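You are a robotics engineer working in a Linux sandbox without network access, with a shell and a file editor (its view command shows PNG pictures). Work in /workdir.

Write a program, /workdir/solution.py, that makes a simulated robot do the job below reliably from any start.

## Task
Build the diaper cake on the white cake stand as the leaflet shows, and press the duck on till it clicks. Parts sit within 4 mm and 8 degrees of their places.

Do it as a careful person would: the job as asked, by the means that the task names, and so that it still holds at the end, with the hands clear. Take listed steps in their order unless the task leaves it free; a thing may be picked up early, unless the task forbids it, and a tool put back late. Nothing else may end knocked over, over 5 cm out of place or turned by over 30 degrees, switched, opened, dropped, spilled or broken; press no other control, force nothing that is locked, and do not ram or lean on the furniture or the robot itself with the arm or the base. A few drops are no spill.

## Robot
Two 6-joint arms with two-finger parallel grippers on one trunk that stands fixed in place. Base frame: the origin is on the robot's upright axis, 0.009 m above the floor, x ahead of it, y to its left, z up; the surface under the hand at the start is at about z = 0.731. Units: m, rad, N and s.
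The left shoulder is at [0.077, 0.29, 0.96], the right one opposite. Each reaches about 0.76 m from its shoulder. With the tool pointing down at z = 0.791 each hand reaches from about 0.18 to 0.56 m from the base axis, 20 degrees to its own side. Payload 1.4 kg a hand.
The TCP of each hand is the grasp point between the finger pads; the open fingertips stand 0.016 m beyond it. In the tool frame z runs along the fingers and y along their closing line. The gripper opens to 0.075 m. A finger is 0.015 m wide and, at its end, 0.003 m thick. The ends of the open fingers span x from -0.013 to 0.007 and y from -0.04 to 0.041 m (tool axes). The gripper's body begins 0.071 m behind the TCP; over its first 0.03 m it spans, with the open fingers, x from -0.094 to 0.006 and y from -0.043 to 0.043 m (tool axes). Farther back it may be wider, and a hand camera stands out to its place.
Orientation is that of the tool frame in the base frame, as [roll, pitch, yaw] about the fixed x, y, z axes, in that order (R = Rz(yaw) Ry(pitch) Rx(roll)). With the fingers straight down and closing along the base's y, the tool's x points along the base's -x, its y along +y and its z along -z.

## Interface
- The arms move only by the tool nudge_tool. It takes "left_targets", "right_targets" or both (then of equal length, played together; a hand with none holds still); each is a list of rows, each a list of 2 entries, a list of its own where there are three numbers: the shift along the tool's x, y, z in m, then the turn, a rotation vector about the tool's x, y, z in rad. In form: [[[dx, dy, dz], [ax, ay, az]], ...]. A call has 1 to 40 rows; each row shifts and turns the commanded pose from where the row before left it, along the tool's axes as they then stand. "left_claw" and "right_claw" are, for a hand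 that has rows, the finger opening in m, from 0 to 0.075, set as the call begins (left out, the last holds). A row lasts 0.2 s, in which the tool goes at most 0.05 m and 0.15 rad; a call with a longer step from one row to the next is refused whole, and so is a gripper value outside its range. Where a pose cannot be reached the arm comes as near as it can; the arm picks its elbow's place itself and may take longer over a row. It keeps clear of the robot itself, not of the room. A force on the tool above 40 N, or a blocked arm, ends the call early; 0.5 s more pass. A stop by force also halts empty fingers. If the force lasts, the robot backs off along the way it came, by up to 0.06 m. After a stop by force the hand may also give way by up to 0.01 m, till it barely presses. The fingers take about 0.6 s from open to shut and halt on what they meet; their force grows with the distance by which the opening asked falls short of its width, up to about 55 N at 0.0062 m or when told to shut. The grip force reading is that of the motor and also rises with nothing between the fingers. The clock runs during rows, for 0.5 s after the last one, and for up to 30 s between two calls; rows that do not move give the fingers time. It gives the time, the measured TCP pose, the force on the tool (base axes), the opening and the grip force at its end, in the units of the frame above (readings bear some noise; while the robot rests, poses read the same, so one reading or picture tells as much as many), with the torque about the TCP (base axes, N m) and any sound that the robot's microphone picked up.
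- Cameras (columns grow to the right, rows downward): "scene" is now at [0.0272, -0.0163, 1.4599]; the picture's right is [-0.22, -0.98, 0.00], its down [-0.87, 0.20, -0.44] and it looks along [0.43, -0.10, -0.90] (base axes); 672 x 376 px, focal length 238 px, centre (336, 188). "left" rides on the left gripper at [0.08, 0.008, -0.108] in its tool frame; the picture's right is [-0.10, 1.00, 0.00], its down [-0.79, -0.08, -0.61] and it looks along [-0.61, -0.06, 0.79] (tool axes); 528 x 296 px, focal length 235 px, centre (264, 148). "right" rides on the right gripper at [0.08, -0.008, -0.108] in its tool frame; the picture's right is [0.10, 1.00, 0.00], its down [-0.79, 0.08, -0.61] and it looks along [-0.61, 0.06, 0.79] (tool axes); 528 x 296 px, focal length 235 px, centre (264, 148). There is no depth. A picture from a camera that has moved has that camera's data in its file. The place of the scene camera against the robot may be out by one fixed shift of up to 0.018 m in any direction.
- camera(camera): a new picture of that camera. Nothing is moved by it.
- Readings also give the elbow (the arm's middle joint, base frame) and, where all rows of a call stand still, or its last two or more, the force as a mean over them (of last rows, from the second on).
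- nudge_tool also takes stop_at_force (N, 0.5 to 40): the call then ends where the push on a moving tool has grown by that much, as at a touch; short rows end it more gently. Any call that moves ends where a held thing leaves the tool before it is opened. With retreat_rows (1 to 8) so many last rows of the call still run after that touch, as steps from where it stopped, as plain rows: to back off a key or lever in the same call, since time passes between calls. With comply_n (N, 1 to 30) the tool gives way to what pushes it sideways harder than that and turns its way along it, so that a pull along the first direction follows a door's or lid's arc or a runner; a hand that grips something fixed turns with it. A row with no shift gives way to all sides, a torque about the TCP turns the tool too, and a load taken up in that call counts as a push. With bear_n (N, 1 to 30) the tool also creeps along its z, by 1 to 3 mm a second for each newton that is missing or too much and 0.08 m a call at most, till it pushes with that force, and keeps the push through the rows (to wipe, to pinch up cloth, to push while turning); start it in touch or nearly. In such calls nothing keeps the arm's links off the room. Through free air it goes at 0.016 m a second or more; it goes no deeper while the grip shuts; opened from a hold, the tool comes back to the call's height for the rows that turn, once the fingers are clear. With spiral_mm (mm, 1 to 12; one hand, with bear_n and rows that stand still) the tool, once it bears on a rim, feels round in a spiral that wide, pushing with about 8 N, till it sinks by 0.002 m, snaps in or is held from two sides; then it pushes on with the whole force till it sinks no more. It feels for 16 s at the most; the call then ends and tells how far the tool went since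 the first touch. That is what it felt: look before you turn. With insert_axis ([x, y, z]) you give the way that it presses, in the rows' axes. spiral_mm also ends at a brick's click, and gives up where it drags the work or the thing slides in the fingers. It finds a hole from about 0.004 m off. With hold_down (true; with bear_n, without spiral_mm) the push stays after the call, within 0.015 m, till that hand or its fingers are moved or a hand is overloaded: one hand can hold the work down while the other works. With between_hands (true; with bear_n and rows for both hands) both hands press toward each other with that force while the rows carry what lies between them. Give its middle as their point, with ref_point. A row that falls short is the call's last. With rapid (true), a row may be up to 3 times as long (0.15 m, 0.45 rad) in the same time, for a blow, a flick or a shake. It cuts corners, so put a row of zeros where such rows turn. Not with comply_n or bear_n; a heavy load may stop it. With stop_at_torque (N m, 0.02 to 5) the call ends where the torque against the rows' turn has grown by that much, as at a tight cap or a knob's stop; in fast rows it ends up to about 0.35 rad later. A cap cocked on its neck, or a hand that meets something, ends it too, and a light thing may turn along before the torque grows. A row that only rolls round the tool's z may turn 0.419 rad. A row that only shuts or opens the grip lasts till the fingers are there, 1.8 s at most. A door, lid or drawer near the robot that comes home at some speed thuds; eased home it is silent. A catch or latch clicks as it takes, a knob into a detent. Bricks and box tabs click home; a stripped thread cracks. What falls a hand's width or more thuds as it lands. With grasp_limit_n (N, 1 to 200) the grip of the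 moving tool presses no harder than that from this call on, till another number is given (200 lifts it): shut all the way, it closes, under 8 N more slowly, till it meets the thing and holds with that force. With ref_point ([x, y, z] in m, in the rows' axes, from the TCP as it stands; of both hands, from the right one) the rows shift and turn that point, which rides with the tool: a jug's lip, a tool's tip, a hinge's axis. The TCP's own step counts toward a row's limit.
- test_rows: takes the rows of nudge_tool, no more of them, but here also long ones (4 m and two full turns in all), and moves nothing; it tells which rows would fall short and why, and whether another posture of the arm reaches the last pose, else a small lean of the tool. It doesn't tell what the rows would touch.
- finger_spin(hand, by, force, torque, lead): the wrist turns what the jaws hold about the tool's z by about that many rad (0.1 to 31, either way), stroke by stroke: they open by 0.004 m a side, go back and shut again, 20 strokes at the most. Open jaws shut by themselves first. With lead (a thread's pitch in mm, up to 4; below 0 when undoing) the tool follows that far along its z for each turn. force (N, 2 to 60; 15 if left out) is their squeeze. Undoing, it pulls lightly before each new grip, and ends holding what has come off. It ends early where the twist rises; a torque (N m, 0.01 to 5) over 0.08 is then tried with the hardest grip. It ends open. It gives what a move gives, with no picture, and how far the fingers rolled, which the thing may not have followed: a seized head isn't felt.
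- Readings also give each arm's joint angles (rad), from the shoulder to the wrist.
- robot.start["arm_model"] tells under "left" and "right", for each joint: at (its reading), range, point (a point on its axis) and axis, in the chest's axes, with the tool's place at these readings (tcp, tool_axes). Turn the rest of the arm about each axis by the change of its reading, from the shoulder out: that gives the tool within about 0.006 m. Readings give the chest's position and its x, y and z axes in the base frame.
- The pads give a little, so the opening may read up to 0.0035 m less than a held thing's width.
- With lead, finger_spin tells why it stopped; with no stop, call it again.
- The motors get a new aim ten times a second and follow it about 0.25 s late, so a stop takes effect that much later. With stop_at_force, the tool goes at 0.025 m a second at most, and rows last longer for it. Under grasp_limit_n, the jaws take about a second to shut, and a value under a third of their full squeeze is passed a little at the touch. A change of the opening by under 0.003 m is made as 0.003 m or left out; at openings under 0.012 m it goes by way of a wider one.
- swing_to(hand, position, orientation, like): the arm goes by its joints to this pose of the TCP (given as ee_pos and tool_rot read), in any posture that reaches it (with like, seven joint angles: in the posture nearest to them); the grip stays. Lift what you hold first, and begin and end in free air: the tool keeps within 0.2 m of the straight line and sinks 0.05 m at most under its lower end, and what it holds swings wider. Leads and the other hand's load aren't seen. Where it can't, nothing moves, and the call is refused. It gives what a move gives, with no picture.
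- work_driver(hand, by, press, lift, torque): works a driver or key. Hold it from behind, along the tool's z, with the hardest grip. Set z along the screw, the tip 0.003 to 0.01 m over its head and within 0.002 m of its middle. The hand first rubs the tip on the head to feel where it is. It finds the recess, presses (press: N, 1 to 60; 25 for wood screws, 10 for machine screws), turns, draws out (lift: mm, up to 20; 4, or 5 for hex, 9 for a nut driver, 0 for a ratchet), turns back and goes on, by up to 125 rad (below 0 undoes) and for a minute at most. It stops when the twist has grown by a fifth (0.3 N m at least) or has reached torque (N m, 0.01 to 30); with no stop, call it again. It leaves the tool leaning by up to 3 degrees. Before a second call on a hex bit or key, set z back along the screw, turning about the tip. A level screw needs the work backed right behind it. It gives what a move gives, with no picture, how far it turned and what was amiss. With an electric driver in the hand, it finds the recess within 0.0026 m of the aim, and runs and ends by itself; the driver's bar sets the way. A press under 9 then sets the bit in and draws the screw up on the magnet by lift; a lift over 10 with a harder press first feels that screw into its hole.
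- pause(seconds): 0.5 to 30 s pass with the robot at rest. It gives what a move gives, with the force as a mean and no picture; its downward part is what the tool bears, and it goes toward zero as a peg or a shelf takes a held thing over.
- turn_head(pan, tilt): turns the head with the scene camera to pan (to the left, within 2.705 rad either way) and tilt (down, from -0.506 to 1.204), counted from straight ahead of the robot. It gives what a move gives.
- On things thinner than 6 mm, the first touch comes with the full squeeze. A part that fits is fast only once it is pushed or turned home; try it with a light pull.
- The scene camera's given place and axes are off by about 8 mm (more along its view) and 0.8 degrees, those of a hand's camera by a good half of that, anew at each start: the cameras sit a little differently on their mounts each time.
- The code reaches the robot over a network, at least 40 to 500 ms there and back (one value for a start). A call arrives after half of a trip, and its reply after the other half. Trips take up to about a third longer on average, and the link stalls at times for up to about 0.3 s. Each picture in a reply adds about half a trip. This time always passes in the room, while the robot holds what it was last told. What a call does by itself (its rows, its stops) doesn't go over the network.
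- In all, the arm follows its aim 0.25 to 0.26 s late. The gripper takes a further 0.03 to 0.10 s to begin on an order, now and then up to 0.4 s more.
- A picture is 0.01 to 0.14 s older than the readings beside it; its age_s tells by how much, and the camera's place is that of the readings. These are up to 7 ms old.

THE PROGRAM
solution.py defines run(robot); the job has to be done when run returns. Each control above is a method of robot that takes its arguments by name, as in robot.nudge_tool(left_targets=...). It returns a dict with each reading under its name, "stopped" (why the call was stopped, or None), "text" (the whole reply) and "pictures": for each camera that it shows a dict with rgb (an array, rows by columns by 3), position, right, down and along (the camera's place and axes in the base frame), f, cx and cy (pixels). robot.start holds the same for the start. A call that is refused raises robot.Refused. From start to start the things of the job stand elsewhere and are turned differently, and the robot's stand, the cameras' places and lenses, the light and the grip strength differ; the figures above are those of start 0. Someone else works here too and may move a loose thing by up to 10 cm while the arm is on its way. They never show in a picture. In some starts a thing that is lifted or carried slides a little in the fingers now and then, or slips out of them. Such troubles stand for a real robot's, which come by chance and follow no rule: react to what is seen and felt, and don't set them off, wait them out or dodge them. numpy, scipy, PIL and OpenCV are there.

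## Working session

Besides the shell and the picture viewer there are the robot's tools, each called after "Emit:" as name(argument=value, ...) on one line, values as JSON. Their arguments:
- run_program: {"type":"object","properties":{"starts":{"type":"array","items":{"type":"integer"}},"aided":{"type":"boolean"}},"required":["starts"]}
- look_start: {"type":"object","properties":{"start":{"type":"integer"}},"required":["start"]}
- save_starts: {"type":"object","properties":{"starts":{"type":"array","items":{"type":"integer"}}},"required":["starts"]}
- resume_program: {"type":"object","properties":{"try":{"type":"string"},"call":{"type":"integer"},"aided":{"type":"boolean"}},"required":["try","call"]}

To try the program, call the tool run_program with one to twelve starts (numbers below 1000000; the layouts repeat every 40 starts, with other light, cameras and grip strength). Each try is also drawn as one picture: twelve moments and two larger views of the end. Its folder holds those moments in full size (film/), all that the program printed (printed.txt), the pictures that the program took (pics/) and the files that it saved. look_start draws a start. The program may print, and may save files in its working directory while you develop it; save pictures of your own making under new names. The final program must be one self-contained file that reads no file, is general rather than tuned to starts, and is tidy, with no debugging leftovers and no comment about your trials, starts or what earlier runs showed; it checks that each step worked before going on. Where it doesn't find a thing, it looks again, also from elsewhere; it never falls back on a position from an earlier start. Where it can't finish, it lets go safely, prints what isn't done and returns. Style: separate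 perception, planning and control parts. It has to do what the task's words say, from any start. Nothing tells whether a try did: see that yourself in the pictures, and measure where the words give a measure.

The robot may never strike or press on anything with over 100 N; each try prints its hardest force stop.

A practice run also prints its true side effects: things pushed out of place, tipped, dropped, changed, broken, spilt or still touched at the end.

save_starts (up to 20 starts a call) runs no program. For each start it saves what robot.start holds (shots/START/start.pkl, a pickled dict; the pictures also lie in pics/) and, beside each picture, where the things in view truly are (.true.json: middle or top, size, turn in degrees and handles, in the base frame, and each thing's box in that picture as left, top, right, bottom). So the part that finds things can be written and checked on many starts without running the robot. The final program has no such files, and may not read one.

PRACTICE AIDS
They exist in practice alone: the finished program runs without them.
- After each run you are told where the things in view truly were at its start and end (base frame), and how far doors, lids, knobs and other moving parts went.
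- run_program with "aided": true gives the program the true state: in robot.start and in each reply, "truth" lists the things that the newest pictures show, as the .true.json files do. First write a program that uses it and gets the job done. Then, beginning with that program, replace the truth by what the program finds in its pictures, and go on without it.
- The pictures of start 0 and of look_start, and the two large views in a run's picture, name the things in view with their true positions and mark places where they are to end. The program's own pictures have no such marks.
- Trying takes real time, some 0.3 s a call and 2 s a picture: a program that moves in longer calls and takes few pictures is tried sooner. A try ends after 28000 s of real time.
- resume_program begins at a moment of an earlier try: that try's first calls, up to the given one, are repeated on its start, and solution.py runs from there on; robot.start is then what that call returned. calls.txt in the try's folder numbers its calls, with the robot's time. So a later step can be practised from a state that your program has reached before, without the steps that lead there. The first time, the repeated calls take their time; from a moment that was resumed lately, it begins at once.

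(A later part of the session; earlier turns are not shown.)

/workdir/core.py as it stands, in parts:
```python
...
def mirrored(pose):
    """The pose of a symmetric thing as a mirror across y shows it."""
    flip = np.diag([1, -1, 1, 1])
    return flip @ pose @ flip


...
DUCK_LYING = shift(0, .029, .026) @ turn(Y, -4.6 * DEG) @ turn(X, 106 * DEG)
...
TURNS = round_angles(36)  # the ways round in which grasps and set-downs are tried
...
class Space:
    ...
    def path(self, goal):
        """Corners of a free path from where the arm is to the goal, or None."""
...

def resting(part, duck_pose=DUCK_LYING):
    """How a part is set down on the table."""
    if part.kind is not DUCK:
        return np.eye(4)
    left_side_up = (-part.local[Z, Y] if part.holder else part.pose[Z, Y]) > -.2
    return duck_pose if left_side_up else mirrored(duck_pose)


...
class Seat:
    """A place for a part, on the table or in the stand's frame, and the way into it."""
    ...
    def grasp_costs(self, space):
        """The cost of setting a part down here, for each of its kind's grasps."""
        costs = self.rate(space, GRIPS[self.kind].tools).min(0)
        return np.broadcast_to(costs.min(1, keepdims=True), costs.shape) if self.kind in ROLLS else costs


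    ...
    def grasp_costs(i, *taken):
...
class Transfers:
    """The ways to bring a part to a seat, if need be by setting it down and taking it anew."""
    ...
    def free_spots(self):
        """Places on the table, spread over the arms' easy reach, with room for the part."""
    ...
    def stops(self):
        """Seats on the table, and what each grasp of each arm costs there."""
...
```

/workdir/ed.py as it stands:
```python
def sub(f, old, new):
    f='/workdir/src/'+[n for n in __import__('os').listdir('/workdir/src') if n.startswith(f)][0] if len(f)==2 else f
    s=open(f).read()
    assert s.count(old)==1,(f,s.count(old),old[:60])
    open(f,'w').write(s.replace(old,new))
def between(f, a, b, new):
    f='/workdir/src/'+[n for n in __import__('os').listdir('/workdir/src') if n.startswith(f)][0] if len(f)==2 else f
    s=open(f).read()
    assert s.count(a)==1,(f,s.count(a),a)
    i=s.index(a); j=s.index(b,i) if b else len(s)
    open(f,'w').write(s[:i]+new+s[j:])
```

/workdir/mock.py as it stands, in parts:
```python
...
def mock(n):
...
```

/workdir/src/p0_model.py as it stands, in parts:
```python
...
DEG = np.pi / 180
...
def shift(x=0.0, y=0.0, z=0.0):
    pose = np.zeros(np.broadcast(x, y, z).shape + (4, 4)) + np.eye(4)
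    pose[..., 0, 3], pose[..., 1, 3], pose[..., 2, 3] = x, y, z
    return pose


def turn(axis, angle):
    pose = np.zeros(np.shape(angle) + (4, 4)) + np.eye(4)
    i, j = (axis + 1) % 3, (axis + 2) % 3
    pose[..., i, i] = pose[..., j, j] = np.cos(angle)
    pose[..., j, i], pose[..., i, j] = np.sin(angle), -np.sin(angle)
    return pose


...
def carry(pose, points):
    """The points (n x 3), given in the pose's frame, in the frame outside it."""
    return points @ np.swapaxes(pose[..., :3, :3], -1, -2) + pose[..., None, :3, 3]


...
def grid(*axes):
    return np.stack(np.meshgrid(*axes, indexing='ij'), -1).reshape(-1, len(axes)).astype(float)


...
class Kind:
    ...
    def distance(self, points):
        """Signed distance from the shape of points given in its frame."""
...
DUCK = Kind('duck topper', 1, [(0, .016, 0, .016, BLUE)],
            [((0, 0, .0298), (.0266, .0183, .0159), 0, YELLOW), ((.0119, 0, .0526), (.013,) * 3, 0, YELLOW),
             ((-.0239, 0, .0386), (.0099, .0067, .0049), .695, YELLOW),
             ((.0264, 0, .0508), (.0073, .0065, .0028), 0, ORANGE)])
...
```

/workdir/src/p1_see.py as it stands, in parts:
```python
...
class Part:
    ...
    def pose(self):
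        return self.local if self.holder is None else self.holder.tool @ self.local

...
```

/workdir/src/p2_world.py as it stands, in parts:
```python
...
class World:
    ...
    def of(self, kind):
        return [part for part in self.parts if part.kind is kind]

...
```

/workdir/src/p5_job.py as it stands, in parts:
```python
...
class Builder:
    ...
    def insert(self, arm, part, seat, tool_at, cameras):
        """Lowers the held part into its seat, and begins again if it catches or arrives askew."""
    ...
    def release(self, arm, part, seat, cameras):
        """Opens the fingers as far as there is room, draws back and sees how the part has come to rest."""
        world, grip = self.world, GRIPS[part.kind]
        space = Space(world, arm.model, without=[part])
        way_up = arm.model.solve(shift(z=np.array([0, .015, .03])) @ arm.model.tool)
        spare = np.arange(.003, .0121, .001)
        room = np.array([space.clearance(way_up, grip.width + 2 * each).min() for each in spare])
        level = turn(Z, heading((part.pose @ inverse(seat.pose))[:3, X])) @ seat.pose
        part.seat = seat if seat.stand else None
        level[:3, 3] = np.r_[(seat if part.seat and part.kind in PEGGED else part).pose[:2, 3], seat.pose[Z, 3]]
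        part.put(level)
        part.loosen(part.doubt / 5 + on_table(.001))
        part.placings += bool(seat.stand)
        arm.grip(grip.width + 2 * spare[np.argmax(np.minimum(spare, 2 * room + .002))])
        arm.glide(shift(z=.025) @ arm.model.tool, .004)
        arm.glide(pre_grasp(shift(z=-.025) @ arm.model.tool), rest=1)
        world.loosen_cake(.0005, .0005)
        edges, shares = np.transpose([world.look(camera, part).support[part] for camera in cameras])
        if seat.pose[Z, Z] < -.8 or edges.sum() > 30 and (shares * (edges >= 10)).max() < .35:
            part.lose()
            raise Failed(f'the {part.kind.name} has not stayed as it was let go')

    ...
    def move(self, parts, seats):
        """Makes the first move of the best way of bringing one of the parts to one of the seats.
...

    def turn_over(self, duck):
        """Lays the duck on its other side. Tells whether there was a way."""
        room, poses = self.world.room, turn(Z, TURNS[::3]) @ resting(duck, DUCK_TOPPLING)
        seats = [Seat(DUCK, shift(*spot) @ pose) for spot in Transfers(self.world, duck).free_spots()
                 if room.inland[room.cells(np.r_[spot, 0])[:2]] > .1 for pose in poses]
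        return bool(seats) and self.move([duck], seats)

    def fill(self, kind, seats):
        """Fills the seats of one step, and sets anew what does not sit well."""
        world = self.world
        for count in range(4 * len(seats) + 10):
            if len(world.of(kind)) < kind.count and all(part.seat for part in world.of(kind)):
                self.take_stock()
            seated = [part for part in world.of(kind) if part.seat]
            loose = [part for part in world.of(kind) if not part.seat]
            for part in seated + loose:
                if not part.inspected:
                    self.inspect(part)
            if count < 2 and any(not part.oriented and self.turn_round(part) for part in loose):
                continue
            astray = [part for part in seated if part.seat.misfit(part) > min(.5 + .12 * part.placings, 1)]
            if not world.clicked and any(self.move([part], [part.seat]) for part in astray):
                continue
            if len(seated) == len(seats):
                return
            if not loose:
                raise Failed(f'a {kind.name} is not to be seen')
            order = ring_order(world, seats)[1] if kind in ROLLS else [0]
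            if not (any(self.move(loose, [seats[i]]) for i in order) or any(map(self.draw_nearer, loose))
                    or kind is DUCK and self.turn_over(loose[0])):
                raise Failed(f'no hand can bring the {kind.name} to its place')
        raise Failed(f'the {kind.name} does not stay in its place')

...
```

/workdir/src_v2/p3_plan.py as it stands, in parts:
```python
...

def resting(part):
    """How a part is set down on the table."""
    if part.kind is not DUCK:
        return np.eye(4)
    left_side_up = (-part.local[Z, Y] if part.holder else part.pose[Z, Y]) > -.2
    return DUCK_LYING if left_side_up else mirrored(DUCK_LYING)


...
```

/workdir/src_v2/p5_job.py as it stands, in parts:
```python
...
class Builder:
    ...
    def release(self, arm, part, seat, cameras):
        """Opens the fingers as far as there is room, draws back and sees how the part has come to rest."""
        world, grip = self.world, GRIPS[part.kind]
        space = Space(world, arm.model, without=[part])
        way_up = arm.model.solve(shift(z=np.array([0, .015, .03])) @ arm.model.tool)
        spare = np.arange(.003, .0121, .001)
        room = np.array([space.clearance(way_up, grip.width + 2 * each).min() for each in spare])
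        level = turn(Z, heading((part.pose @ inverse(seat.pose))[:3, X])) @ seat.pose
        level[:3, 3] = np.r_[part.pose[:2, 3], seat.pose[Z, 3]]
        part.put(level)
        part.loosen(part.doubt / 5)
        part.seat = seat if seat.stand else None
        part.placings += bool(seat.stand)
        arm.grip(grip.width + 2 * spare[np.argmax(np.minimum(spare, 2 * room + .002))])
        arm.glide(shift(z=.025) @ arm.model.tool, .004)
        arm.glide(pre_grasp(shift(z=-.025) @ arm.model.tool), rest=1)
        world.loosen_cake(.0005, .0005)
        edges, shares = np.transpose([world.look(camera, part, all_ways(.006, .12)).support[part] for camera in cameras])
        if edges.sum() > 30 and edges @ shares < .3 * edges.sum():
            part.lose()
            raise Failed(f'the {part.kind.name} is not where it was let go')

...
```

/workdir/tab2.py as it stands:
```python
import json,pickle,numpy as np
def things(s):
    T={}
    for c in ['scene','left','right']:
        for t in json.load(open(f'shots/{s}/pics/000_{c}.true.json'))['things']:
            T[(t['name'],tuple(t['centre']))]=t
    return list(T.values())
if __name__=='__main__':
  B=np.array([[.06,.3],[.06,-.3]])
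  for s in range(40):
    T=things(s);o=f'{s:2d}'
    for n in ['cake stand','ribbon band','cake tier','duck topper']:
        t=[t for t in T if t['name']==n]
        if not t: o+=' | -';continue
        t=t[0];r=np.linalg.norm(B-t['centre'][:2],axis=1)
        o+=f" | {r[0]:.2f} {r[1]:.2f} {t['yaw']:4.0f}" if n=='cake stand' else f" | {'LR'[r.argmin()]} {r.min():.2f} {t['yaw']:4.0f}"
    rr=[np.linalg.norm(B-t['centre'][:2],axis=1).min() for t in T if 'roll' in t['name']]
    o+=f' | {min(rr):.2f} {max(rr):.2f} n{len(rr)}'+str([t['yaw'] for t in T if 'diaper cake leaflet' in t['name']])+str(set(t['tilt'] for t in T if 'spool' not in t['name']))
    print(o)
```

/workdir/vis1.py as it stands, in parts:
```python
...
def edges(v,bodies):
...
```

```bash
cd /workdir && cat t_last.py; grep -n "DUCK_LYING\|DUCK_TOPPLING\|def mirrored" -A2 src/p0_model.py; cat e7.py; echo ----; cat e9.py; echo ---; cat dbg.py; cat mock.py
```

```text
from mock import *
for n in (0,2,5,21,25,7):
    w=mock(n);d=w.of(DUCK)[0];T=Transfers(w,d);poses=turn(Z,TURNS[::3])@resting(d,DUCK_TOPPLING)
    print(n,T.take.min(),T.plan([Seat(DUCK,shift(*s)@p) for s in T.free_spots() for p in poses])[0])
pts=grid(*[np.linspace(-.04,.07,56)]*3);pts=pts[DUCK.distance(pts)<0];print(carry(DUCK_TOPPLING,pts).min(0)*1e3,carry(DUCK_TOPPLING,pts).mean(0)*1e3,carry(DUCK_LYING,pts).min(0)*1e3)
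w=mock(21);w.stand.anchor=shift(*w.stand.anchor[:3,3]);print(choose_phase(w)/DEG)
73:def mirrored(pose):
74-    """The pose of a symmetric thing as a mirror across y shows it."""
75-    flip = np.diag([1, -1, 1, 1])
--
257:DUCK_LYING = shift(0, .029, .026) @ turn(Y, -4.6 * DEG) @ turn(X, 106 * DEG)
258:DUCK_TOPPLING = shift(0, -.011, .063) @ turn(X, 200 * DEG)  # on its head, about to sink to its other side
259-ROLL_LYING = shift(-ROLL_HEIGHT / 2, 0, ROLL_RADIUS) @ turn(Y, 90 * DEG)
_init = Failed.__init__
Failed.__init__ = lambda s, *a: (say('FAILED', *a), _init(s, *a))[1]
hook(Builder, 'inspect', after=lambda b, o, p: p.kind not in ROLLS and say('BOW', p.oriented, state(b.world, p)))
hook(Builder, 'release', after=lambda b, o, arm, part, seat, c: say('RELEASED', f'misfit {seat.misfit(part):.2f}', state(b.world, part)))
MOST_SETBACKS = 7
def run(robot):
    robot = Recorder(robot)
    try: Builder(robot).build()
    except Exception: print(traceback.format_exc()[-400:])
    robot.camera(camera='scene')
    robot.save()
----
_init = Failed.__init__
Failed.__init__ = lambda s, *a: (say('FAILED', *a), _init(s, *a))[1]
hook(Builder, 'inspect', after=lambda b, o, p: p.kind not in ROLLS and say('BOW', p.oriented, state(b.world, p)))
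hook(Builder, 'release', after=lambda b, o, arm, part, seat, c: say('RELEASED', f'misfit {seat.misfit(part):.2f}', state(b.world, part)))
MOST_SETBACKS = 5
def run(robot):
    robot = Recorder(robot); b = Builder(robot)
    def choose():
        w = b.world; w.stand.anchor = shift(*w.stand.anchor[:3, 3])
        b.seats = {DUCK: cake_seats(w.stand, choose_phase(w) + np.pi)[DUCK]}
    b.choose_seats = choose
    try: b.build()
    except Exception: print(traceback.format_exc()[-400:])
    robot.camera(camera='scene')
    robot.save()
---
import pickle, time, traceback
np.set_printoptions(precision=1, suppress=True, linewidth=200)
REC = None
def say(*a):
    with open('trace.txt', 'a') as f: print(len(REC.log), *a, file=f)
class Recorder:
    def __init__(self, robot):
        global REC; REC = self
        self.r = robot; self.start = robot.start; self.Refused = robot.Refused; self.log = []; self.looks = []; self.truth = robot.start.get('truth') or []; self.t0 = time.time()
    def __getattr__(self, name):
        def call(**kw):
            out = getattr(self.r, name)(**kw)
            self.log.append((name, kw, {k: v for k, v in out.items() if k != 'pictures'}))
            if name == 'camera': self.truth = out.get('truth') or []
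            else:
                odd = {k: v for k, v in out.items() if v and not k.startswith(('left_', 'right_', 'chest', 'head')) and 'joints allow' not in k and k not in ('time', 'text', 'truth', 'pictures')}
                if odd: say('   !!', odd)
            return out
        return call
    def save(self):
        pickle.dump((self.log, self.looks), open('log.pkl', 'wb'))
def versus(w, p):
    """estimate minus truth, both counted from the stand (mm)"""
    T = [t for t in REC.truth if t['name'] == p.kind.name]; S = [t for t in REC.truth if t['name'] == 'cake stand']
    if S: REC.stand = S[0]
    if p.anchor is None or not T or not w.of(STAND) or 'stand' not in vars(REC): return ''
    mine = p.middle - w.of(STAND)[0].pose[:3, 3]
    bow = lambda t: circle({BAND: .003, TIER: .001}.get(p.kind, 0), 0, t['yaw'] * DEG + BOW)
    d = [mine - (np.array(t['centre']) - bow(t) - REC.stand['centre'] + [0, 0, .105]) for t in T]; i = int(np.argmin(length(np.array(d))))
    return f"est-true {d[i] * 1e3} true yaw {T[i]['yaw']} tilt {T[i]['tilt']}"
def state(w, p):
    if not w.of(STAND): return ''
    P = p.pose
    return f"{p.kind.name[:6]} at {(p.middle - w.of(STAND)[0].pose[:3, 3]) * 1e3} yaw {heading(P[:3, 0]) / DEG:.0f} tilt {np.arccos(min(1, P[2, 2])) / DEG:.1f} {versus(w, p)}"
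def hook(cls, name, before=None, after=None):
    f = getattr(cls, name)
    def g(self, *a, **k):
        if before: before(self, *a, **k)
        out = f(self, *a, **k)
        if after: after(self, out, *a, **k)
        return out
    setattr(cls, name, g)
FOCUS = [None]
def _fit(w, sup, view, *a, **k):
    REC.looks.append((len(REC.log), view.name, view.pose, np.packbits(view.hidden > 0), [(p.kind.name, p.pose) for p in w.parts], REC.truth))
    p = FOCUS[0]; n = sum(a for a, b in sup.values())
    say('  look', view.name, f'all {n} {sum(a * b for a, b in sup.values()) / max(n, 1):.2f}', f'part {sup[p][0]} {sup[p][1]:.2f} ' + state(w, p) if p in sup else '')
hook(World, 'look', after=lambda w, v, *a, **k: _fit(w, v.support, v))
hook(World, 'search', after=lambda w, o, v: _fit(w, {}, v))
hook(World, 'gone', after=lambda w, out, v: out and say('  GONE', [(p.kind.name, p.middle.round(2).tolist(), np.round(presence(v, (p.kind, p.pose), w.shapes()), 2).tolist()) for p in out]))
def _pick(b, arm, part, grasp, *a, **k):
    FOCUS[0] = part; t = part.pose @ grasp
    say('PICK', arm.side, part.kind.name, (part.middle * 1e3).round(), f'pitch {np.arccos(-t[2, 2]) / DEG:.0f} q {arm.model.solve(t)} t={time.time() - REC.t0:.0f} cpu={time.process_time():.0f}')
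hook(Builder, 'pick', before=_pick)
hook(Builder, 'place', before=lambda b, arm, part, seat, *a, **k: say('PLACE', 'cake' if seat.stand else 'table', seat.local[:3, 3] * 1e3, f'yaw {heading(seat.local[:3, 0]) / DEG:.0f}'))
hook(Arm, 'glide', after=lambda a, o, tool, *x, **k: say('  glide miss', a.miss(tool) * 1e3, f'z {tool[2, 3] * 1e3:.0f} F', a.reply[a.side + '_contact_force']))
hook(Arm, 'settle', after=lambda a, o, tool, tol, point=(0, 0, 0), *x, **k: say('  settle miss', a.miss(tool, point) * 1e3))
hook(Arm, 'grip', after=lambda a, o, *x, **k: say('  grip', x, a.model.gap, a.reply[a.side + '_grip_force']))

def is_start(robot, *ns):
    return any(np.allclose(robot.start['left_ee_pos'], STARTS[n], atol=.002) for n in ns)
STARTS = {0: [0.307, 0.1274, 0.9614], 1: [0.3026, 0.1376, 0.9666], 2: [0.3509, 0.178, 0.9632], 3: [0.3135, 0.1035, 0.9729], 4: [0.2886, 0.4181, 0.9773], 5: [0.3081, 0.2437, 0.9685], 6: [0.2879, 0.4307, 0.9701], 7: [0.3322, 0.2762, 1.0135], 8: [0.3037, 0.1369, 0.9677], 9: [0.2924, 0.4145, 0.9806], 10: [0.2771, 0.4424, 1.009], 11: [0.285, 0.1733, 0.9989], 12: [0.2827, 0.4364, 0.9729], 13: [0.3094, 0.1296, 1.0093], 14: [0.2848, 0.2748, 1.0123], 15: [0.2708, 0.4468, 0.97], 16: [0.3001, 0.1568, 1.0289], 17: [0.2801, 0.3952, 1.0083], 18: [0.2553, 0.0965, 1.0135], 19: [0.2843, 0.4319, 1.0102], 20: [0.3254, 0.2233, 0.972], 21: [0.3207, 0.0874, 0.9637], 22: [0.3239, 0.2233, 1.004], 23: [0.3266, 0.2247, 1.0005], 24: [0.1979, 0.5214, 0.9652], 25: [0.3225, 0.2254, 1.0025], 26: [0.3553, 0.2547, 0.9686], 27: [0.3538, 0.2511, 0.9629], 28: [0.3291, 0.218, 0.975], 29: [0.2672, 0.0659, 0.9772], 30: [0.2785, 0.4409, 1.0092], 31: [0.3212, 0.2299, 0.9664], 32: [0.3369, 0.252, 0.9645], 33: [0.3465, 0.1894, 0.9623], 34: [0.2968, 0.1505, 0.9689], 35: [0.264, 0.4669, 1.0064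], 36: [0.2951, 0.4074, 0.9601], 37: [0.3246, 0.2234, 0.986], 38: [0.3341, 0.2078, 0.973], 39: [0.3052, 0.1323, 0.9696]}
from tools import *
from tab2 import things
class Still:
    def __init__(s,n): s.start=pickle.load(open(f'shots/{n}/start.pkl','rb'))
    def camera(s,camera): return s.start
def mock(n):
    w=World(Still(n));v=w.picture('scene');w.room=v.room=Room(v)
    for t in things(n):
        if t['name'] in KN:
            k=KN[t['name']];p=[q for q in w.missing if q.kind is k][0];p.put(shift(*t['centre'][:2])@turn(Z,t['yaw']*DEG)@(DUCK_LYING if k is DUCK else np.eye(4)),on_table(.003))
    w.fit(v,8);w.room.map_clutter(w.shapes())
    for h,a in w.arms.items(): a.joints=park_joints(h)
    return w
```

```bash
cd /workdir && cat src/p2_world.py src/p4_control.py
```

```text
def templates(kind):
    """For each way in which the kind rests on the table, the usual one first: its pose there,
    the yaws to try (counted from the line of sight), groups of points with the colour that they
    show, and groups of points just outside it."""
    whole, near = round_angles(16), np.pi + np.linspace(-1, 1, 7)
    if kind is STAND:
        inside = [(circle(.09, PLATE_TOP, whole[2:-1]), WHITE), (circle(.05, DISC_TOP, near), WHITE),
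                  (grid([0], [-.014, 0, .014], [.025, .045]), WOOD)]
        return [(np.eye(4), [0], inside, np.split(circle(.114, PLATE_TOP / 2, whole), 2))]
    if kind in RINGS:
        radius = kind.tubes[-1][1]
        inside = [(np.vstack([circle(radius, z, near) for z in (.016, .03)]), BLUE),
                  (circle(radius - .003, .035, near + np.pi), WHITE)]
        outside = np.vstack([circle(kind.radius + .01, 0, near), circle(radius + .012, kind.height, near + np.pi)])
        return [(np.eye(4), [0], inside, [outside, circle(kind.radius + .01, .01, whole[[4, 5, 11, 12]])])]
    if kind is DUCK:
        inside = [(grid([-.015, 0, .015], [0], [.031]), YELLOW), (grid([.008, .016], [0], [.054]), YELLOW)]
        profile = np.array([[x, 0, z] for x, z in ((.025, .002), (-.025, .002), (0, -.016), (.042, .03),
                                                   (-.044, .025), (-.016, .064), (.014, .078))])
        socket = (grid([-.006, 0, .006], [0], [.004]), BLUE)
        return ([(rest, round_angles(24), inside + [socket], [profile, profile])
                 for rest in (DUCK_LYING, mirrored(DUCK_LYING))]
                + [(np.eye(4), round_angles(24), inside, np.split(circle(.045, .03, whole), 2))])
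    colour = kind.tubes[0][4]
    upright = (np.eye(4), [0], [(np.vstack([circle(.018, z, near[1::2]) for z in (.01, .022)]), colour),
                                (np.vstack([grid([0], [-.013, .013], [.066, .08]), [[.013, 0, .083]]]), colour)],
               [np.vstack([grid([0], [y], [0, .03, .06, .08]), [[.02, y * .7, .085], [.03, 0, .085]]])
                for y in (-.028, .028)] + [circle(.03, 0, near[::3])])
    lying = (ROLL_LYING, np.arange(90, 270, 15) * DEG,
             [(grid([0], [-.012, .012], [z, z + .022]), colour) for z in (.008, .055)],
             [grid([0], [y], [.01, .042, .075]) for y in (-.036, .036)]
             + [grid([0], [-.014, .014], [z]) for z in (-.024, .109)])
    return [upright, lying]


def detect(view, kind, template, spots, known):
    """The best (score, pose) of the template on the table near these spots, with the pixels of the
    known shapes left out."""
    rest, yaws, inside, outside = template
    usable = (view.hidden == 0) & ~covered(view, known)

    def likeness(poses, points, colour, unseen):
        row, column = view.index(view.project(carry(poses, points)))
        return np.where(usable[row, column], view.colours[row, column, colour], unseen).mean(1)

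    def scores(places):
        poses = shift(*places[:, :2].T) @ turn(Z, heading(places[:, :2] - view.eye[:2]) + places[:, 2]) @ rest
        within = [likeness(poses, points, colour, .25) for points, colour in inside]
        around = [.25 + .75 * likeness(poses, points, WOOD, .7) - .25 * likeness(poses, points, inside[0][1], 0)
                  for points in outside]
        return np.prod(within, 0) * np.sqrt(np.prod(np.maximum(around, 0), 0)), poses

    def explained(pose):
        """How much of its colours a pose accounts for, less what it wrongly covers."""
        in_sight, area, matching, _ = presence(view, (kind, pose), known)
        return area * in_sight * (matching - .5)

    if len(yaws) > 1:
        row, column = view.index(view.project(np.c_[spots, np.full(len(spots), ROLL_RADIUS)]))
        spots = spots[usable[row, column] & (view.colours[row, column, inside[0][1]] > .5)]
    if not len(spots):
        return 0.0, np.eye(4)
    places = np.c_[np.repeat(spots, len(yaws), 0), np.tile(yaws, len(spots))]
    places = places[np.argsort(-scores(places)[0])[:30]]
    fine = grid(np.linspace(-.004, .004, 5), np.linspace(-.004, .004, 5), [0])
    total, poses = scores((places[:, None] + fine).reshape(-1, 3))
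    tops = total.reshape(len(places), -1).argmax(1) + len(fine) * np.arange(len(places))
    rivals = []
    for top in tops[total[tops] >= (.55 if len(yaws) > 1 else 1) * total.max()]:
        alike = (abs(total - total[top]) <= .07 * total[top]) & (length((poses - poses[top]).reshape(-1, 16)) < .01)
        rivals.append(shift(*poses[alike, :3, 3].mean(0) - poses[top, :3, 3]) @ poses[top])
    return total.max(), max(rivals, key=explained)


def covered(view, shapes):
    """Which pixels the shapes cover, each taken as its convex pieces."""
    mask = np.zeros(view.hidden.shape, np.uint8)
    for kind, pose in shapes:
        clouds = [np.vstack([circle(outer, z, round_angles(24)) for z in (bottom, top)])
                  for _, outer, bottom, top, _ in kind.tubes]
        ball = grid(*[[-1, -.35, .35, 1]] * 3)
        clouds += [carry(frame, ball / length(ball)[:, None] * half) for frame, half, _ in kind.eggs]
        for cloud in clouds:
            if view.depth(carry(pose, cloud)).min() > .02:
                cv2.fillConvexPoly(mask, cv2.convexHull(np.rint(view.project(carry(pose, cloud))).astype(np.int32)), 1)
    return cv2.dilate(mask, np.ones((3, 3), np.uint8)) > 0


class Room:
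    """The table and all that is not a part, as the scene camera sees them."""
    CELL = 0.01
    LOW, HIGH = np.array([-.2, -1, 0]), np.array([1.1, 1, .7])
    CLUTTER_HEIGHT = 0.28

    def __init__(self, view):
        self.view = view
        self.wood = cv2.morphologyEx((view.colours[..., WOOD] > .6).astype(np.uint8), cv2.MORPH_OPEN, np.ones((3, 3)))
        _, labels, stats, _ = cv2.connectedComponentsWithStats(self.wood)
        large = (labels > 0) & (stats[labels, cv2.CC_STAT_AREA] > 1500)
        hull = cv2.fillConvexPoly(np.zeros_like(self.wood), cv2.convexHull(np.argwhere(large)[:, ::-1].astype(np.int32)), 1)
        self.axes = [np.arange(low, high, self.CELL) for low, high in zip(self.LOW, self.HIGH)]
        self.floor = grid(*self.axes[:2], [0]).reshape(len(self.axes[X]), -1, 3)
        self.table = hull[view.index(view.project(self.floor))] > 0
        self.table &= (abs(view.project(self.floor) - view.centre) < view.centre).all(-1)
        self.spots = self.floor[self.table][:, :2]
        self.inland = ndimage.distance_transform_edt(self.table, self.CELL)  # how far the table's edge is
        self.bare, self.field, self.free = self.table, None, None

    def map_clutter(self, shapes):
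        """Takes whatever on the table is neither wood nor a part to be as tall as the view allows."""
        view = self.view
        strange = (self.wood == 0) & (view.hidden == 0) & ~ndimage.binary_dilation(covered(view, shapes), iterations=2)
        strange = ndimage.binary_closing(ndimage.binary_opening(strange, np.ones((5, 5))), np.ones((9, 9)))
        cells = grid(*self.axes).reshape(self.floor.shape[:2] + (-1, 3))
        solid = np.logical_and.accumulate(strange[view.index(view.project(cells))], 2)
        solid &= (self.table & (body_distance(self.floor) > .02))[..., None] & (cells[..., Z] < self.CLUTTER_HEIGHT)
        self.field = ndimage.distance_transform_edt(~solid, self.CELL).astype(np.float32) - self.CELL / 2
        seen = view.shows(view.project(self.floor))
        self.bare = self.table & ~solid[..., 0]
        self.free = ndimage.distance_transform_edt(self.bare & seen, self.CELL)[self.table]

    def cells(self, points):
        cell = np.rint((points - self.LOW) / self.CELL).clip(0, [len(axis) - 1 for axis in self.axes]).astype(int)
        return cell[..., X], cell[..., Y], cell[..., Z]

    def distance(self, points):
        return self.field[self.cells(points)]

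    def shows_table(self, eye, rays):
        """Which rays end on the bare table, rather than on the pale wall, floor or leaflet."""
        return self.bare[self.cells(eye - rays * eye[Z] / np.minimum(rays[:, Z:], -1e-3))[:2]]


class World:
    """What is known about the arms and the parts, and the looking that keeps it up to date."""

    def __init__(self, robot):
        self.robot, self.belief = robot, Belief()
        self.arms = {side: ArmModel(self.belief, side) for side in SIDES}
        self.head_slot = self.belief.new_slot(all_ways(.012, .012))
        self.belief.loosen([self.head_slot] + [arm.shoulder_slot for arm in self.arms.values()], [0, 0, .007, 0, 0, 0])
        self.inventory = [Part(self.belief, kind) for kind in KINDS for _ in range(kind.count)]
        self.stand, self.room = self.inventory[0], None
        self.clicked = False  # whether the duck has been heard to click
        self.balances = {name: np.zeros(2) for name in ('scene', *SIDES)}
        self.read(robot.start)
        for side, arm in self.arms.items():
            tool = arm.nominal_shoulder @ link_frames(arm.joints)[6]
            arm.mount = inverse(tool) @ View(robot.start['pictures'][side], side, self.balances[side]).pose

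    def read(self, reply):
        for side, arm in self.arms.items():
            tool = make_pose(reply[side + '_ee_pos'], Rotation.from_euler('xyz', reply[side + '_tool_rot']))
            joints = solve_joints(inverse(arm.nominal_shoulder) @ shift(z=-TABLE_HEIGHT) @ tool)
            self.belief.loosen([arm.offset_slot], .0012 * np.sqrt(abs(joints - arm.joints)))
            arm.joints, arm.gap = joints, reply[side + '_finger_gap']
        if any(sound in (reply.get('heard') or '') for sound in ('click', 'snap')):
            self.clicked |= any(length(duck.middle - self.stand.middle - [0, 0, .128]) < .02 for duck in self.of(DUCK))

    @property
    def parts(self):
        return [part for part in self.inventory if part.anchor is not None]

    @property
    def missing(self):
        return [part for part in self.inventory if part.anchor is None]

    @property
    def cake(self):
        return [part for part in self.parts if part.seat or part is self.stand]

    def of(self, kind):
        return [part for part in self.parts if part.kind is kind]

    def shapes(self, without=()):
        return [(part.kind, part.pose) for part in self.parts if part not in without]

    def camera(self, view):
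        """The true pose of the view's camera, and how the belief moves it."""
        if view.name in self.arms:
            arm = self.arms[view.name]
            return arm.tool @ arm.mount, arm.effect()
        pose = displaced(view.told_pose, self.belief.mean[self.head_slot])
        return pose, self.belief.effect(self.head_slot, pose[:3, 3])

    def picture(self, name):
        view = View(self.robot.camera(camera=name)['pictures'][name], name, self.balances[name], self.room)
        view.pose = self.camera(view)[0]
        view.hide([piece + [0, 0, 0, .0003 if arm.side == name else .002 if arm.calibrated else .012]
                   for arm in self.arms.values() for piece in arm.pieces()[:3 if arm.side == name else None]])
        return view

    def fit(self, view, limit=18):
        return fit_outlines(self.belief, view, lambda: self.camera(view), self.parts, limit)

    def gone(self, view):
        """The parts in whose place the view shows bare table."""
        shapes = self.shapes()
        signs = [presence(view, shape, shapes) for shape in shapes]
        return [part for part, (in_sight, _, _, bare) in zip(self.parts, signs)
                for edges, share in [borne_out(view.support, [part])]
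                if in_sight > .25 and bare > .78 - .4 * in_sight and part.holder is None and (edges < 20 or share < .6)]

    def adopt(self, part, pose):
        part.put(pose)
        if part.lost_at and part.lost_at.misfit(part) < 1:
            part.seat = part.lost_at
        part.loosen(part.doubt * (.5 if part.seat else 2.5))

    def bears_out(self, view, part, pose):
        """The share of the part's outline that a close view shows near this pose."""
        before = self.belief.state
        self.adopt(part, pose)
        edges, share = self.fit(view, 10)[part]
        self.belief.state = before
        view.pose = self.camera(view)[0]
        part.lose()
        return share * (edges > 30)

    def open_spots(self):
        """The spots of the table that the stand does not cover."""
        spots = self.room.spots
        return spots[length(spots - self.stand.middle[:2]) > STAND.radius + .01] if self.of(STAND) else spots

    def search(self, view):
        """Forgets the parts that are gone from their places, and looks for all that are missing.
        Returns the spots that deserve a closer look, the likeliest first."""
        for part in self.gone(view):
            part.lose()
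        for part in self.missing:
            if part.kind is not DUCK:
                score, pose = detect(view, part.kind, templates(part.kind)[0], self.open_spots(), self.shapes())
                if score > .55:
                    self.adopt(part, pose)
        hunches = []
        for part in self.missing:
            known = self.shapes()
            for _ in range(3):
                found = [detect(view, part.kind, each, self.open_spots(), known) for each in templates(part.kind)]
                if part.lost_at and self.of(STAND) and all(other.seat is not part.lost_at for other in self.parts):
                    found.append((.3, part.lost_at.pose))
                shares = [view.name != 'scene' and score > .2 and self.bears_out(view, part, pose) for score, pose in found]
                if max(shares) > .65:
                    self.adopt(part, found[np.argmax(shares)][1])
                    break
                score, pose = max(found, key=lambda each: each[0])
                known.append((part.kind, pose))
                hunches.append((score + found[0][0], part, pose[:2] @ [0, 0, part.kind.height / 2, 1]))
        if self.parts:
            self.fit(view, 3 if view.name == 'scene' else 10)
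        self.room.map_clutter(self.shapes())
        spots = []
        for score, part, spot in sorted(hunches, key=lambda hunch: -hunch[0]):
            if score > .1 and part in self.missing and all(length(spot - other) > .06 for other in spots):
                spots.append(spot)
        return spots

    def survey(self):
        """Takes stock of the table with the scene camera. The arms should be out of its way."""
        view = self.look('scene', self.stand) if self.stand in self.parts else self.picture('scene')
        self.room = view.room = Room(view)
        return self.search(view)

    def loosen_cake(self, whole, each=0.0):
        """Allows for the stand having slid and turned with all that is on it, and for that having shifted."""
        self.belief.loosen([part.slot for part in self.cake], on_table(whole))
        spin = np.zeros(len(self.belief.mean))
        for part in self.cake:
            spin[part.slot] = 5 * whole * np.r_[np.cross([0, 0, 1], part.middle - self.stand.middle), 0, 0, 1]
            part.loosen(on_table(each * bool(part.seat)))
        self.belief.cov += np.outer(spin, spin)

    def follow_cake(self, view):
        """Shifts the whole cake to where the view shows it."""
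        steps = grid(*[np.arange(-.12, .121, .005)] * 2, [0])
        best = best_motion(view, [(part.kind, part.pose) for part in self.cake], shift(*steps.T))
        for part in self.cake:
            self.belief.mean[part.slot[:3]] += steps[best]
        self.loosen_cake(.006)

    def explanations(self, view, suspect):
        """What may have happened if some parts fit the view badly: those parts, the share of their
        outline that dispels the doubt, how to allow for it, and how many pixels to search then."""
        if view.name in self.arms:
            yield self.parts, .85, lambda: self.belief.loosen([self.arms[view.name].offset_slot], .008), 30
        if suspect is self.stand:
            yield self.cake, .85, lambda: self.loosen_cake(.008), 36
            yield self.cake, .5, lambda: self.follow_cake(view), 18
        elif suspect and suspect.holder and suspect.holder.side != view.name:
            yield [suspect], .85, lambda: self.belief.loosen([suspect.holder.offset_slot], .01), 30
        elif suspect:
            yield [suspect], .85, lambda: suspect.loosen(suspect.doubt), 36
            yield [suspect], .6, lambda: suspect.loosen(2.5 * suspect.doubt + bool(suspect.seat) * all_ways(.004, .1)), 70
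        for part in self.parts:
            if part not in (suspect, self.stand) and not part.holder and view.support[part][0] > 30:
                yield [part], .45, lambda: part.loosen(part.doubt), 36

    def look(self, name, suspect=None):
        """Corrects the belief by a new picture. The suspect part may have been moved or have slid in
        the fingers; that is believed if the picture then fits clearly better."""
        view = self.picture(name)
        if name in self.arms and not self.arms[name].calibrated:
            turning, cov = self.arms[name].effect()[3:], self.belief.cov
            gain = cov @ turning.T @ np.linalg.inv(turning @ cov @ turning.T + np.eye(3) * .01 ** 2)
            self.belief.mean += gain @ rough_turn(view, self.shapes())
            self.arms[name].calibrated = True
        prior = self.belief.state
        view.support = self.fit(view)
        for witnesses, enough, allow, limit in self.explanations(view, suspect):
            share = borne_out(view.support, witnesses)[1]
            if share < enough:
                best, self.belief.state = self.belief.state, prior
                view.pose = self.camera(view)[0]
                allow()
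                loosened, support = self.belief.state, self.fit(view, limit)
                edges, new_share = borne_out(support, witnesses)
                gain, least = (.1, .45) if len(witnesses) > 1 else (.15, .45 if witnesses == [suspect] and not suspect.seat else .7)
                if edges >= 15 and new_share > max(share + gain, least):
                    view.support, prior = support, loosened
                else:
                    self.belief.state = best
        view.pose = self.camera(view)[0]
        return view


# ======================================================================================
# Control: friction makes each joint trail its aim, so the aim leads by what was last needed.
# ======================================================================================

class Arm:
    PLAY = np.array([.004, .012, .011, .008, .007, .006])
    STIFFNESS = np.array([80, 80, 80, 11, 10, 10])  # N m per rad
    ROW_SHIFT, ROW_TURN, MOST_ROWS = 0.048, 0.145, 32

    def __init__(self, world, side):
        self.world, self.side, self.model = world, side, world.arms[side]
        self.aim, self.wanted = self.model.joints.copy(), self.model.joints.copy()
        self.way = np.ones(6, int)  # the way that each joint was last driven
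        self.moved = np.zeros(6, bool)  # the joints that the last move drove
        self.lead = np.array([0 * self.PLAY, self.PLAY, -self.PLAY])  # by way, then by joint
        self.reply = world.robot.start

    @staticmethod
    def steps(path):
        tools = link_frames(np.asarray(path))[:, 6]
        moves = inverse(tools[:-1]) @ tools[1:]
        return np.stack([moves[:, :3, 3], rotation_vector(moves)], 1)

    def row_counts(self, path):
        return (length(self.steps(path)) / [self.ROW_SHIFT, self.ROW_TURN]).max(1)

    def send(self, aims, claw=None, rest=0, **options):
        """Drives the aim through these joint angles. Tells whether the call ran to its end."""
        path = [self.aim]
        for aim in aims:
            count = int(1.1 * self.row_counts([path[-1], aim])[0]) + 1
            path += list(np.linspace(path[-1], aim, count + 1)[1:])
        path += [path[-1]] * rest
        if claw is not None:
            options[self.side + '_claw'] = float(np.clip(claw, 0, WIDE_OPEN))
        for first in range(0, len(path) - 1, self.MOST_ROWS):
            stretch = path[first:first + self.MOST_ROWS + 1]
            options[self.side + '_targets'] = self.steps(stretch).round(7).tolist()
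            self.reply = self.world.robot.nudge_tool(**options)
            self.world.read(self.reply)
            self.aim = stretch[-1]
            if self.reply['stopped'] or any('out of reach' in key for key in self.reply):
                self.wanted = self.model.joints.copy()
                self.aim = self.wanted + (0 if self.reply['stopped'] else self.lead[self.way, range(6)])
                return False
        return True

    def drive(self, path, free=True, **options):
        """Takes the joints through these angles, one row each. In free air it learns the leads."""
        aims, turning_point = [], self.model.joints
        moved = np.zeros(6, bool)
        for joints in path:
            going = abs(joints - turning_point) > .003
            self.way = np.where(going, np.sign(joints - turning_point), self.way).astype(int)
            turning_point, moved = np.where(going, joints, turning_point), moved | going
            aims.append(np.where(moved, joints + self.lead[self.way, range(6)], self.aim))
        self.wanted, self.moved = np.array(path[-1]), moved
        done = self.send(np.clip(aims, JOINT_LOW - .005, JOINT_HIGH + .005), **options)
        self.model.slack = self.way.astype(float)
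        if done and free:
            self.learn()
        return done

    def learn(self):
        teachable = self.moved & (self.aim > JOINT_LOW) & (self.aim < JOINT_HIGH)
        self.lead[self.way, range(6)] += .6 * teachable * np.clip(self.wanted - self.model.joints, -.02, .02)
        self.lead = self.lead.clip(-.045, .045)

    def follow(self, corners, pace=1.0, **options):
        """Goes along straight lines in joint space, easing in and out."""
        corners = np.vstack([self.model.joints, corners])
        dense = np.vstack([corners[:1]] + [np.linspace(a, b, 9)[1:] for a, b in zip(corners, corners[1:])])
        covered_rows = np.r_[0, np.cumsum(self.row_counts(dense) + 1e-9)]
        count = int(covered_rows[-1] / (.8 * pace)) + 3
        speeds = np.minimum(np.minimum(np.arange(count), np.arange(count)[::-1]) + .7, 2.5)
        marks = np.cumsum(speeds) / speeds.sum() * covered_rows[-1]
        return self.drive(np.transpose([np.interp(marks, covered_rows, column) for column in dense.T]), **options)

    @property
    def load(self):
        return next((part for part in self.world.parts if part.holder is self.model), None)

    def check(self, done):
        why = self.reply['stopped'] or 'out of reach'
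        for part in self.world.parts:
            if part.holder and ('left the tool' in why or part.holder.gap < GRIPS[part.kind].held[0]):
                part.lose()
                raise Slipped(f'the {part.kind.name} has slipped out of the fingers')
        if not done:
            raise self.setback(f'the {self.side} arm did not get there: {why}')

    def setback(self, why):
        """A failure, whose posture later plans will avoid."""
        self.model.setbacks.append(self.model.joints)
        return Failed(why)

    def travel(self, goal, **options):
        """Goes to these joint angles, clear of everything. Tells whether there was a way."""
        path = Space(self.world, self.model, with_other_arm=True, with_load=True).path(goal)
        if path is not None:
            self.check(self.follow(path, .7 if self.load else 1, **options))
        return path is not None

    def park(self):
        goal = park_joints(self.side)
        if abs(goal - self.model.joints).max() > .1 and not self.travel(goal):
            raise Failed(f'the {self.side} arm finds no way back')

    def glide(self, tool, step=0.007, start=None, **options):
        """Moves the tool along a straight line to this pose."""
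        start = self.model.tool if start is None else start
        move = np.r_[tool[:3, 3] - start[:3, 3], rotation_vector(tool @ inverse(start))]
        count = int(max(length(move[:3]), .12 * length(move[3:])) / step) + 1
        tools = np.array([displaced(start, share * move) for share in np.linspace(0, 1, count + 1)[1:]])
        self.check(self.drive(self.model.solve(tools, self.way_between(start, tool)), **options))

    def way_between(self, start, end):
        change = self.model.solve(end) - self.model.solve(start)
        return np.where(abs(change) > .003, np.sign(change), self.way)

    def miss(self, tool, point=(0, 0, 0)):
        """How far a point that rides with the tool is from where this tool pose would have it."""
        return ((self.model.tool - tool) @ np.r_[point, 1])[:3]

    def settle(self, tool, tolerance, point=(0, 0, 0), upright_weight=0.5, tries=8):
        """Runs up to the pose, each joint the way it turns for going down, till the tool is there."""
        way = self.way_between(tool, shift(z=-.03) @ tool)
        joints = self.model.solve(tool, way)
        for attempt in range(tries):
            near = length(self.miss(tool, point) * [1, 1, upright_weight]) < tolerance * (1 + .1 * attempt)
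            if near and (self.way == way)[1:4].all():
                break
            self.check(self.drive([joints - back * way * self.PLAY for back in (1, 1, .6, .25, 0)]))

    def lower(self, tool, depth):
        """Goes straight down from this pose in ever shorter stages, until something holds the tool up.
        Tells how far above the end it has stayed."""
        lead = self.lead.copy()
        for left in (.085, .06, .036, .018, .008, .003, 0):
            if left < depth - .004 or not left:
                goal = shift(z=left - depth) @ tool
                self.glide(goal, min(.005, .0015 + left / 8), free=False)
                for _ in range(2):
                    if self.miss(goal)[Z] > (.005 if left else .0025):
                        self.learn()
                        self.glide(goal, .002, free=False)
                if self.miss(goal)[Z] > .005:
                    break
                if left:
                    self.learn()
        short = self.miss(shift(z=-depth) @ tool)[Z]
        if short > .003:
            self.lead = lead
        return short

    def feel_round(self):
        """Circles ever wider with a light push down. Tells whether the tool has sunk."""
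        start = self.model.tool
        for radius in (.0012, .002, .0028, .0036, .0045):
            spiral = circle(radius * np.minimum(np.arange(1, 15) / 3, 1), -.007, np.arange(14) * 30 * DEG)
            self.check(self.drive(self.model.solve(shift(*np.vstack([spiral, [0, 0, -.007]]).T) @ start), free=False))
            if self.miss(start)[Z] < -.0035:
                return True
        return False

    def push_down(self, point, forces):
        """Presses a point of the tool straight down, harder and harder, and eases off again: each
        joint is wound up like a spring by its share of the load. It ends at the duck's click."""
        frames, relaxed = self.model.frames(self.model.joints), self.aim
        axes = frames[range(6), :3, JOINT_AXES]
        wind_up = -np.cross(axes, carry(frames[6], point[None]) - frames[:6, :3, 3])[:, Z] / self.STIFFNESS
        for force in forces:
            done = self.send(np.linspace(self.aim, relaxed + force * wind_up, 5)[1:], rest=2)
            if self.world.clicked or not done or length(self.miss(frames[6], point)) > .012:
                break
        self.check(self.send(np.linspace(self.aim, relaxed, 9)[1:], rest=1))

    def grip(self, opening, force=200):
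        self.check(self.send([], claw=opening, rest=1, grasp_limit_n=force))
```

```bash
cd /workdir && sed -n 195,259p src/p0_model.py; cat > t_last.py <<'E'
from mock import *
pts=grid(*[np.linspace(-.04,.07,56)]*3);pts=pts[DUCK.distance(pts)<0]
for n in (0,2):
    w=mock(n);d=w.of(DUCK)[0];T=Transfers(w,d)
    fam=np.flatnonzero(np.isfinite(T.stops[1]).any((0,1,3)))
    print(n,'families at stops',fam)
    for ang in (-40,-30,-20,0,20,40,160,180,190,200):
        P=turn(X,ang*DEG); lo=carry(P,pts).min(0); P=shift(z=-lo[2]+.002)@P
        poses=turn(Z,TURNS[::3])@resting(d,P)
        seats=[Seat(DUCK,shift(*s)@p) for s in T.free_spots()[:6] for p in poses]
        leave=np.array([[s.grasp_costs(sp) for sp in T.spaces] for s in seats])
        print(ang,(-lo[2]*1e3).round(),np.flatnonzero(np.isfinite(leave[...,0]).any((0,1))))
E
time python t_last.py
```

```text
    """The hand as groups of balls in the tool frame: two fingers, palm, motor, camera."""
    finger = FINGER_BALLS + [0, gap / 2, 0, 0]
    return [finger, finger * [1, -1, 1, 1], PALM_BALLS, MOTOR_BALLS, CAMERA_BALLS]


# ---- The parts ----

WOOD, WHITE, BLUE, YELLOW, ORANGE, TAN, VAGUE = range(7)
PLATE_TOP, DISC_TOP, HUB_TOP, DOWEL_TOP, PEG_TOP = 0.016, 0.021, 0.066, 0.197, 0.210
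ROLL_RADIUS, ROLL_HEIGHT = 0.021, 0.085
TIER_FLOOR = 0.004


class Kind:
    """A part's shape: tubes (inner radius, outer radius, bottom, top, colour) about its z axis
    and eggs (centre, half axes, tilt about y, colour). VAGUE pieces give no outline."""

    def __init__(self, name, count, tubes, eggs=(), roughness=0.0003, rounding=0.0):
        self.name, self.count, self.tubes = name, count, tubes
        self.roughness, self.rounding = roughness, rounding
        self.eggs = [(shift(*centre) @ turn(Y, tilt), np.array(half), colour)
                     for centre, half, tilt, colour in eggs]
        self.radius = max([tube[1] for tube in tubes] + [abs(c[X]) + h[X] for c, h, _, _ in eggs])
        self.height = max([tube[3] for tube in tubes] + [c[Z] + h[Z] for c, h, _, _ in eggs])
        self.size = np.hypot(self.radius, self.height / 2)

    def distance(self, points):
        """Signed distance from the shape of points given in its frame."""
        across, up = np.hypot(points[..., X], points[..., Y]), points[..., Z]
        nearest = np.full(up.shape, np.inf)
        for inner, outer, bottom, top, _ in self.tubes:
            a = np.maximum(across - outer, inner - across) if inner else across - outer
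            b = np.maximum(up - top, bottom - up)
            nearest = np.minimum(nearest, np.where((a > 0) & (b > 0), np.hypot(a, b), np.maximum(a, b)))
        for frame, half, _ in self.eggs:
            unit = carry(inverse(frame), points) / half + 1e-9
            nearest = np.minimum(nearest, length(unit) * (length(unit) - 1) / length(unit / half))
        return nearest


STAND = Kind('cake stand', 1, [(0, .0999, .001, .014, WHITE), (0, .097, .014, PLATE_TOP, WHITE),
                               (0, .07, PLATE_TOP, DISC_TOP, WHITE),
                               (0, .0276, DISC_TOP, .0578, TAN), (0, .025, .0578, HUB_TOP, VAGUE),
                               (0, .008, HUB_TOP, DOWEL_TOP, TAN), (0, .0049, DOWEL_TOP, .2087, TAN)])
BAND = Kind('ribbon band', 1, [(.0728, .0757, 0, .0457, WHITE), (.0757, .0759, .0048, .04, BLUE)])
TIER = Kind('cake tier', 1, [(.0085, .0602, .001, TIER_FLOOR, WHITE), (.0538, .0566, TIER_FLOOR, .0433, WHITE),
                             (.0566, .0568, .0079, .0391, BLUE)])
DIAPER = Kind('diaper roll', 7, [(0, ROLL_RADIUS, 0, .0843, WHITE), (ROLL_RADIUS, .0212, .0398, .0436, TAN)],
              roughness=0.0005, rounding=0.0038)
TERRY = Kind('terry roll', 4, [(0, ROLL_RADIUS, 0, .0843, YELLOW), (ROLL_RADIUS, .0212, .0396, .0439, WHITE)],
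             roughness=0.0005, rounding=0.0038)
DUCK = Kind('duck topper', 1, [(0, .016, 0, .016, BLUE)],
            [((0, 0, .0298), (.0266, .0183, .0159), 0, YELLOW), ((.0119, 0, .0526), (.013,) * 3, 0, YELLOW),
             ((-.0239, 0, .0386), (.0099, .0067, .0049), .695, YELLOW),
             ((.0264, 0, .0508), (.0073, .0065, .0028), 0, ORANGE)])
KINDS = (STAND, BAND, TIER, DUCK, TERRY, DIAPER)
ROLLS, RINGS, PEGGED = (DIAPER, TERRY), (BAND, TIER), (TIER, DUCK)
BOW = -90 * DEG  # where a ring has its bow, in its own frame
# A bow's half width, how far it stands out, the height of its middle and the half height of its ends.
BOW_SIZES = {BAND: (.02575, .003, .02575, .008), TIER: (.0192, .00225, .0265, .006)}

# How things rest on the table when they are not upright.
DUCK_LYING = shift(0, .029, .026) @ turn(Y, -4.6 * DEG) @ turn(X, 106 * DEG)
DUCK_TOPPLING = shift(0, -.011, .063) @ turn(X, 200 * DEG)  # on its head, about to sink to its other side
ROLL_LYING = shift(-ROLL_HEIGHT / 2, 0, ROLL_RADIUS) @ turn(Y, 90 * DEG)
0 families at stops [ 7  8  9 10 11 17 18 19 20 21 22 23 24 25 26 27 28 29 30 31 32 33 34 35 36 37 38 39 40 41 42 43 44 45 46 49 50 51 52 53]
-40 9.0 [ 4  5  6 54 55 56]
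-30 7.0 [ 5  6 54 55]
-20 5.0 [ 6 54]
0 -0.0 []
20 5.0 [ 7 53]
40 10.0 [ 7  8  9 51 52 53]
160 62.0 [ 0 11 12 13 14 15 16 47 48 49 50 62 63]
180 64.0 [ 0  1  2 13 14 15 16 47 48 49 60 61 62 63]
190 64.0 [ 0  1  2 14 15 16 47 48 59 60 61 62 63]
200 62.0 [ 0  1  2  3 15 16 47 58 59 60 61 62 63]
2 families at stops [ 7  8  9 10 11 17 18 19 20 21 22 23 24 25 26 27 28 29 30 31 32 33 34 35 36 37 38 39 40 41 42 43 44 45 46 49 50 51 52 53]
-40 9.0 [ 4  5  6 54 55 56]
-30 7.0 [ 5  6 54]
-20 5.0 [6]
0 -0.0 []
20 5.0 [53]
40 10.0 [ 7  8  9 51 52 53]
160 62.0 [ 0 11 12 13 14 15 16 47 48 49 62 63]
180 64.0 [ 0  1 13 14 15 16 47 48 60 61 62 63]
190 64.0 [ 0  1  2 14 15 16 47 48 59 60 61 62 63]
200 62.0 [ 0  1  2 15 16 47 58 59 60 61 62 63]
real	1m24.307s
user	1m24.612s
sys	0m0.272s
```

```bash
cd /workdir && python - <<'E'
import sys; sys.path.insert(0,'/workdir')
from ed import *
between('p5', "    def turn_over(self, duck):", "    def fill(self, kind, seats):", "")
sub('p5', """            if not (any(self.move(loose, [seats[i]]) for i in order) or any(map(self.draw_nearer, loose))
                    or kind is DUCK and self.turn_over(loose[0])):""", """            if not (any(self.move(loose, [seats[i]]) for i in order) or any(map(self.draw_nearer, loose))):""")
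sub('p5', "if seat.pose[Z, Z] < -.8 or edges.sum() > 30", "if edges.sum() > 30")
sub('p3', "def resting(part, duck_pose=DUCK_LYING):", "def resting(part):")
sub('p3', "return duck_pose if left_side_up else mirrored(duck_pose)", "return DUCK_LYING if left_side_up else mirrored(DUCK_LYING)")
sub('p0', "DUCK_TOPPLING = shift(0, -.011, .063) @ turn(X, 200 * DEG)  # on its head, about to sink to its other side\n", "")
E
cat ed.py; grep -n "def fill" -B6 -A3 src/p5_job.py; python build.py dbg.py e7.py && python -c "import solution"
```

```text
def sub(f, old, new):
    f='/workdir/src/'+[n for n in __import__('os').listdir('/workdir/src') if n.startswith(f)][0] if len(f)==2 else f
    s=open(f).read()
    assert s.count(old)==1,(f,s.count(old),old[:60])
    open(f,'w').write(s.replace(old,new))
def between(f, a, b, new):
    f='/workdir/src/'+[n for n in __import__('os').listdir('/workdir/src') if n.startswith(f)][0] if len(f)==2 else f
    s=open(f).read()
    assert s.count(a)==1,(f,s.count(a),a)
    i=s.index(a); j=s.index(b,i) if b else len(s)
    open(f,'w').write(s[:i]+new+s[j:])
288-    def turn_round(self, ring):
289-        """Brings a ring whose bow is hidden nearer, and turns it. Tells whether there was a way."""
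290-        spots = sorted(Transfers(self.world, ring).free_spots(), key=lambda spot: length(spot - [.33, 0]))
291-        turns = turn(Z, heading(ring.pose[:3, X]) + np.array([90, 135, -135, -90]) * DEG)
292-        return bool(spots) and self.move([ring], [Seat(ring.kind, shift(*spot) @ each) for spot in spots[:3] for each in turns])
293-
294:    def fill(self, kind, seats):
295-        """Fills the seats of one step, and sets anew what does not sit well."""
296-        world = self.world
297-        for count in range(4 * len(seats) + 10):
```

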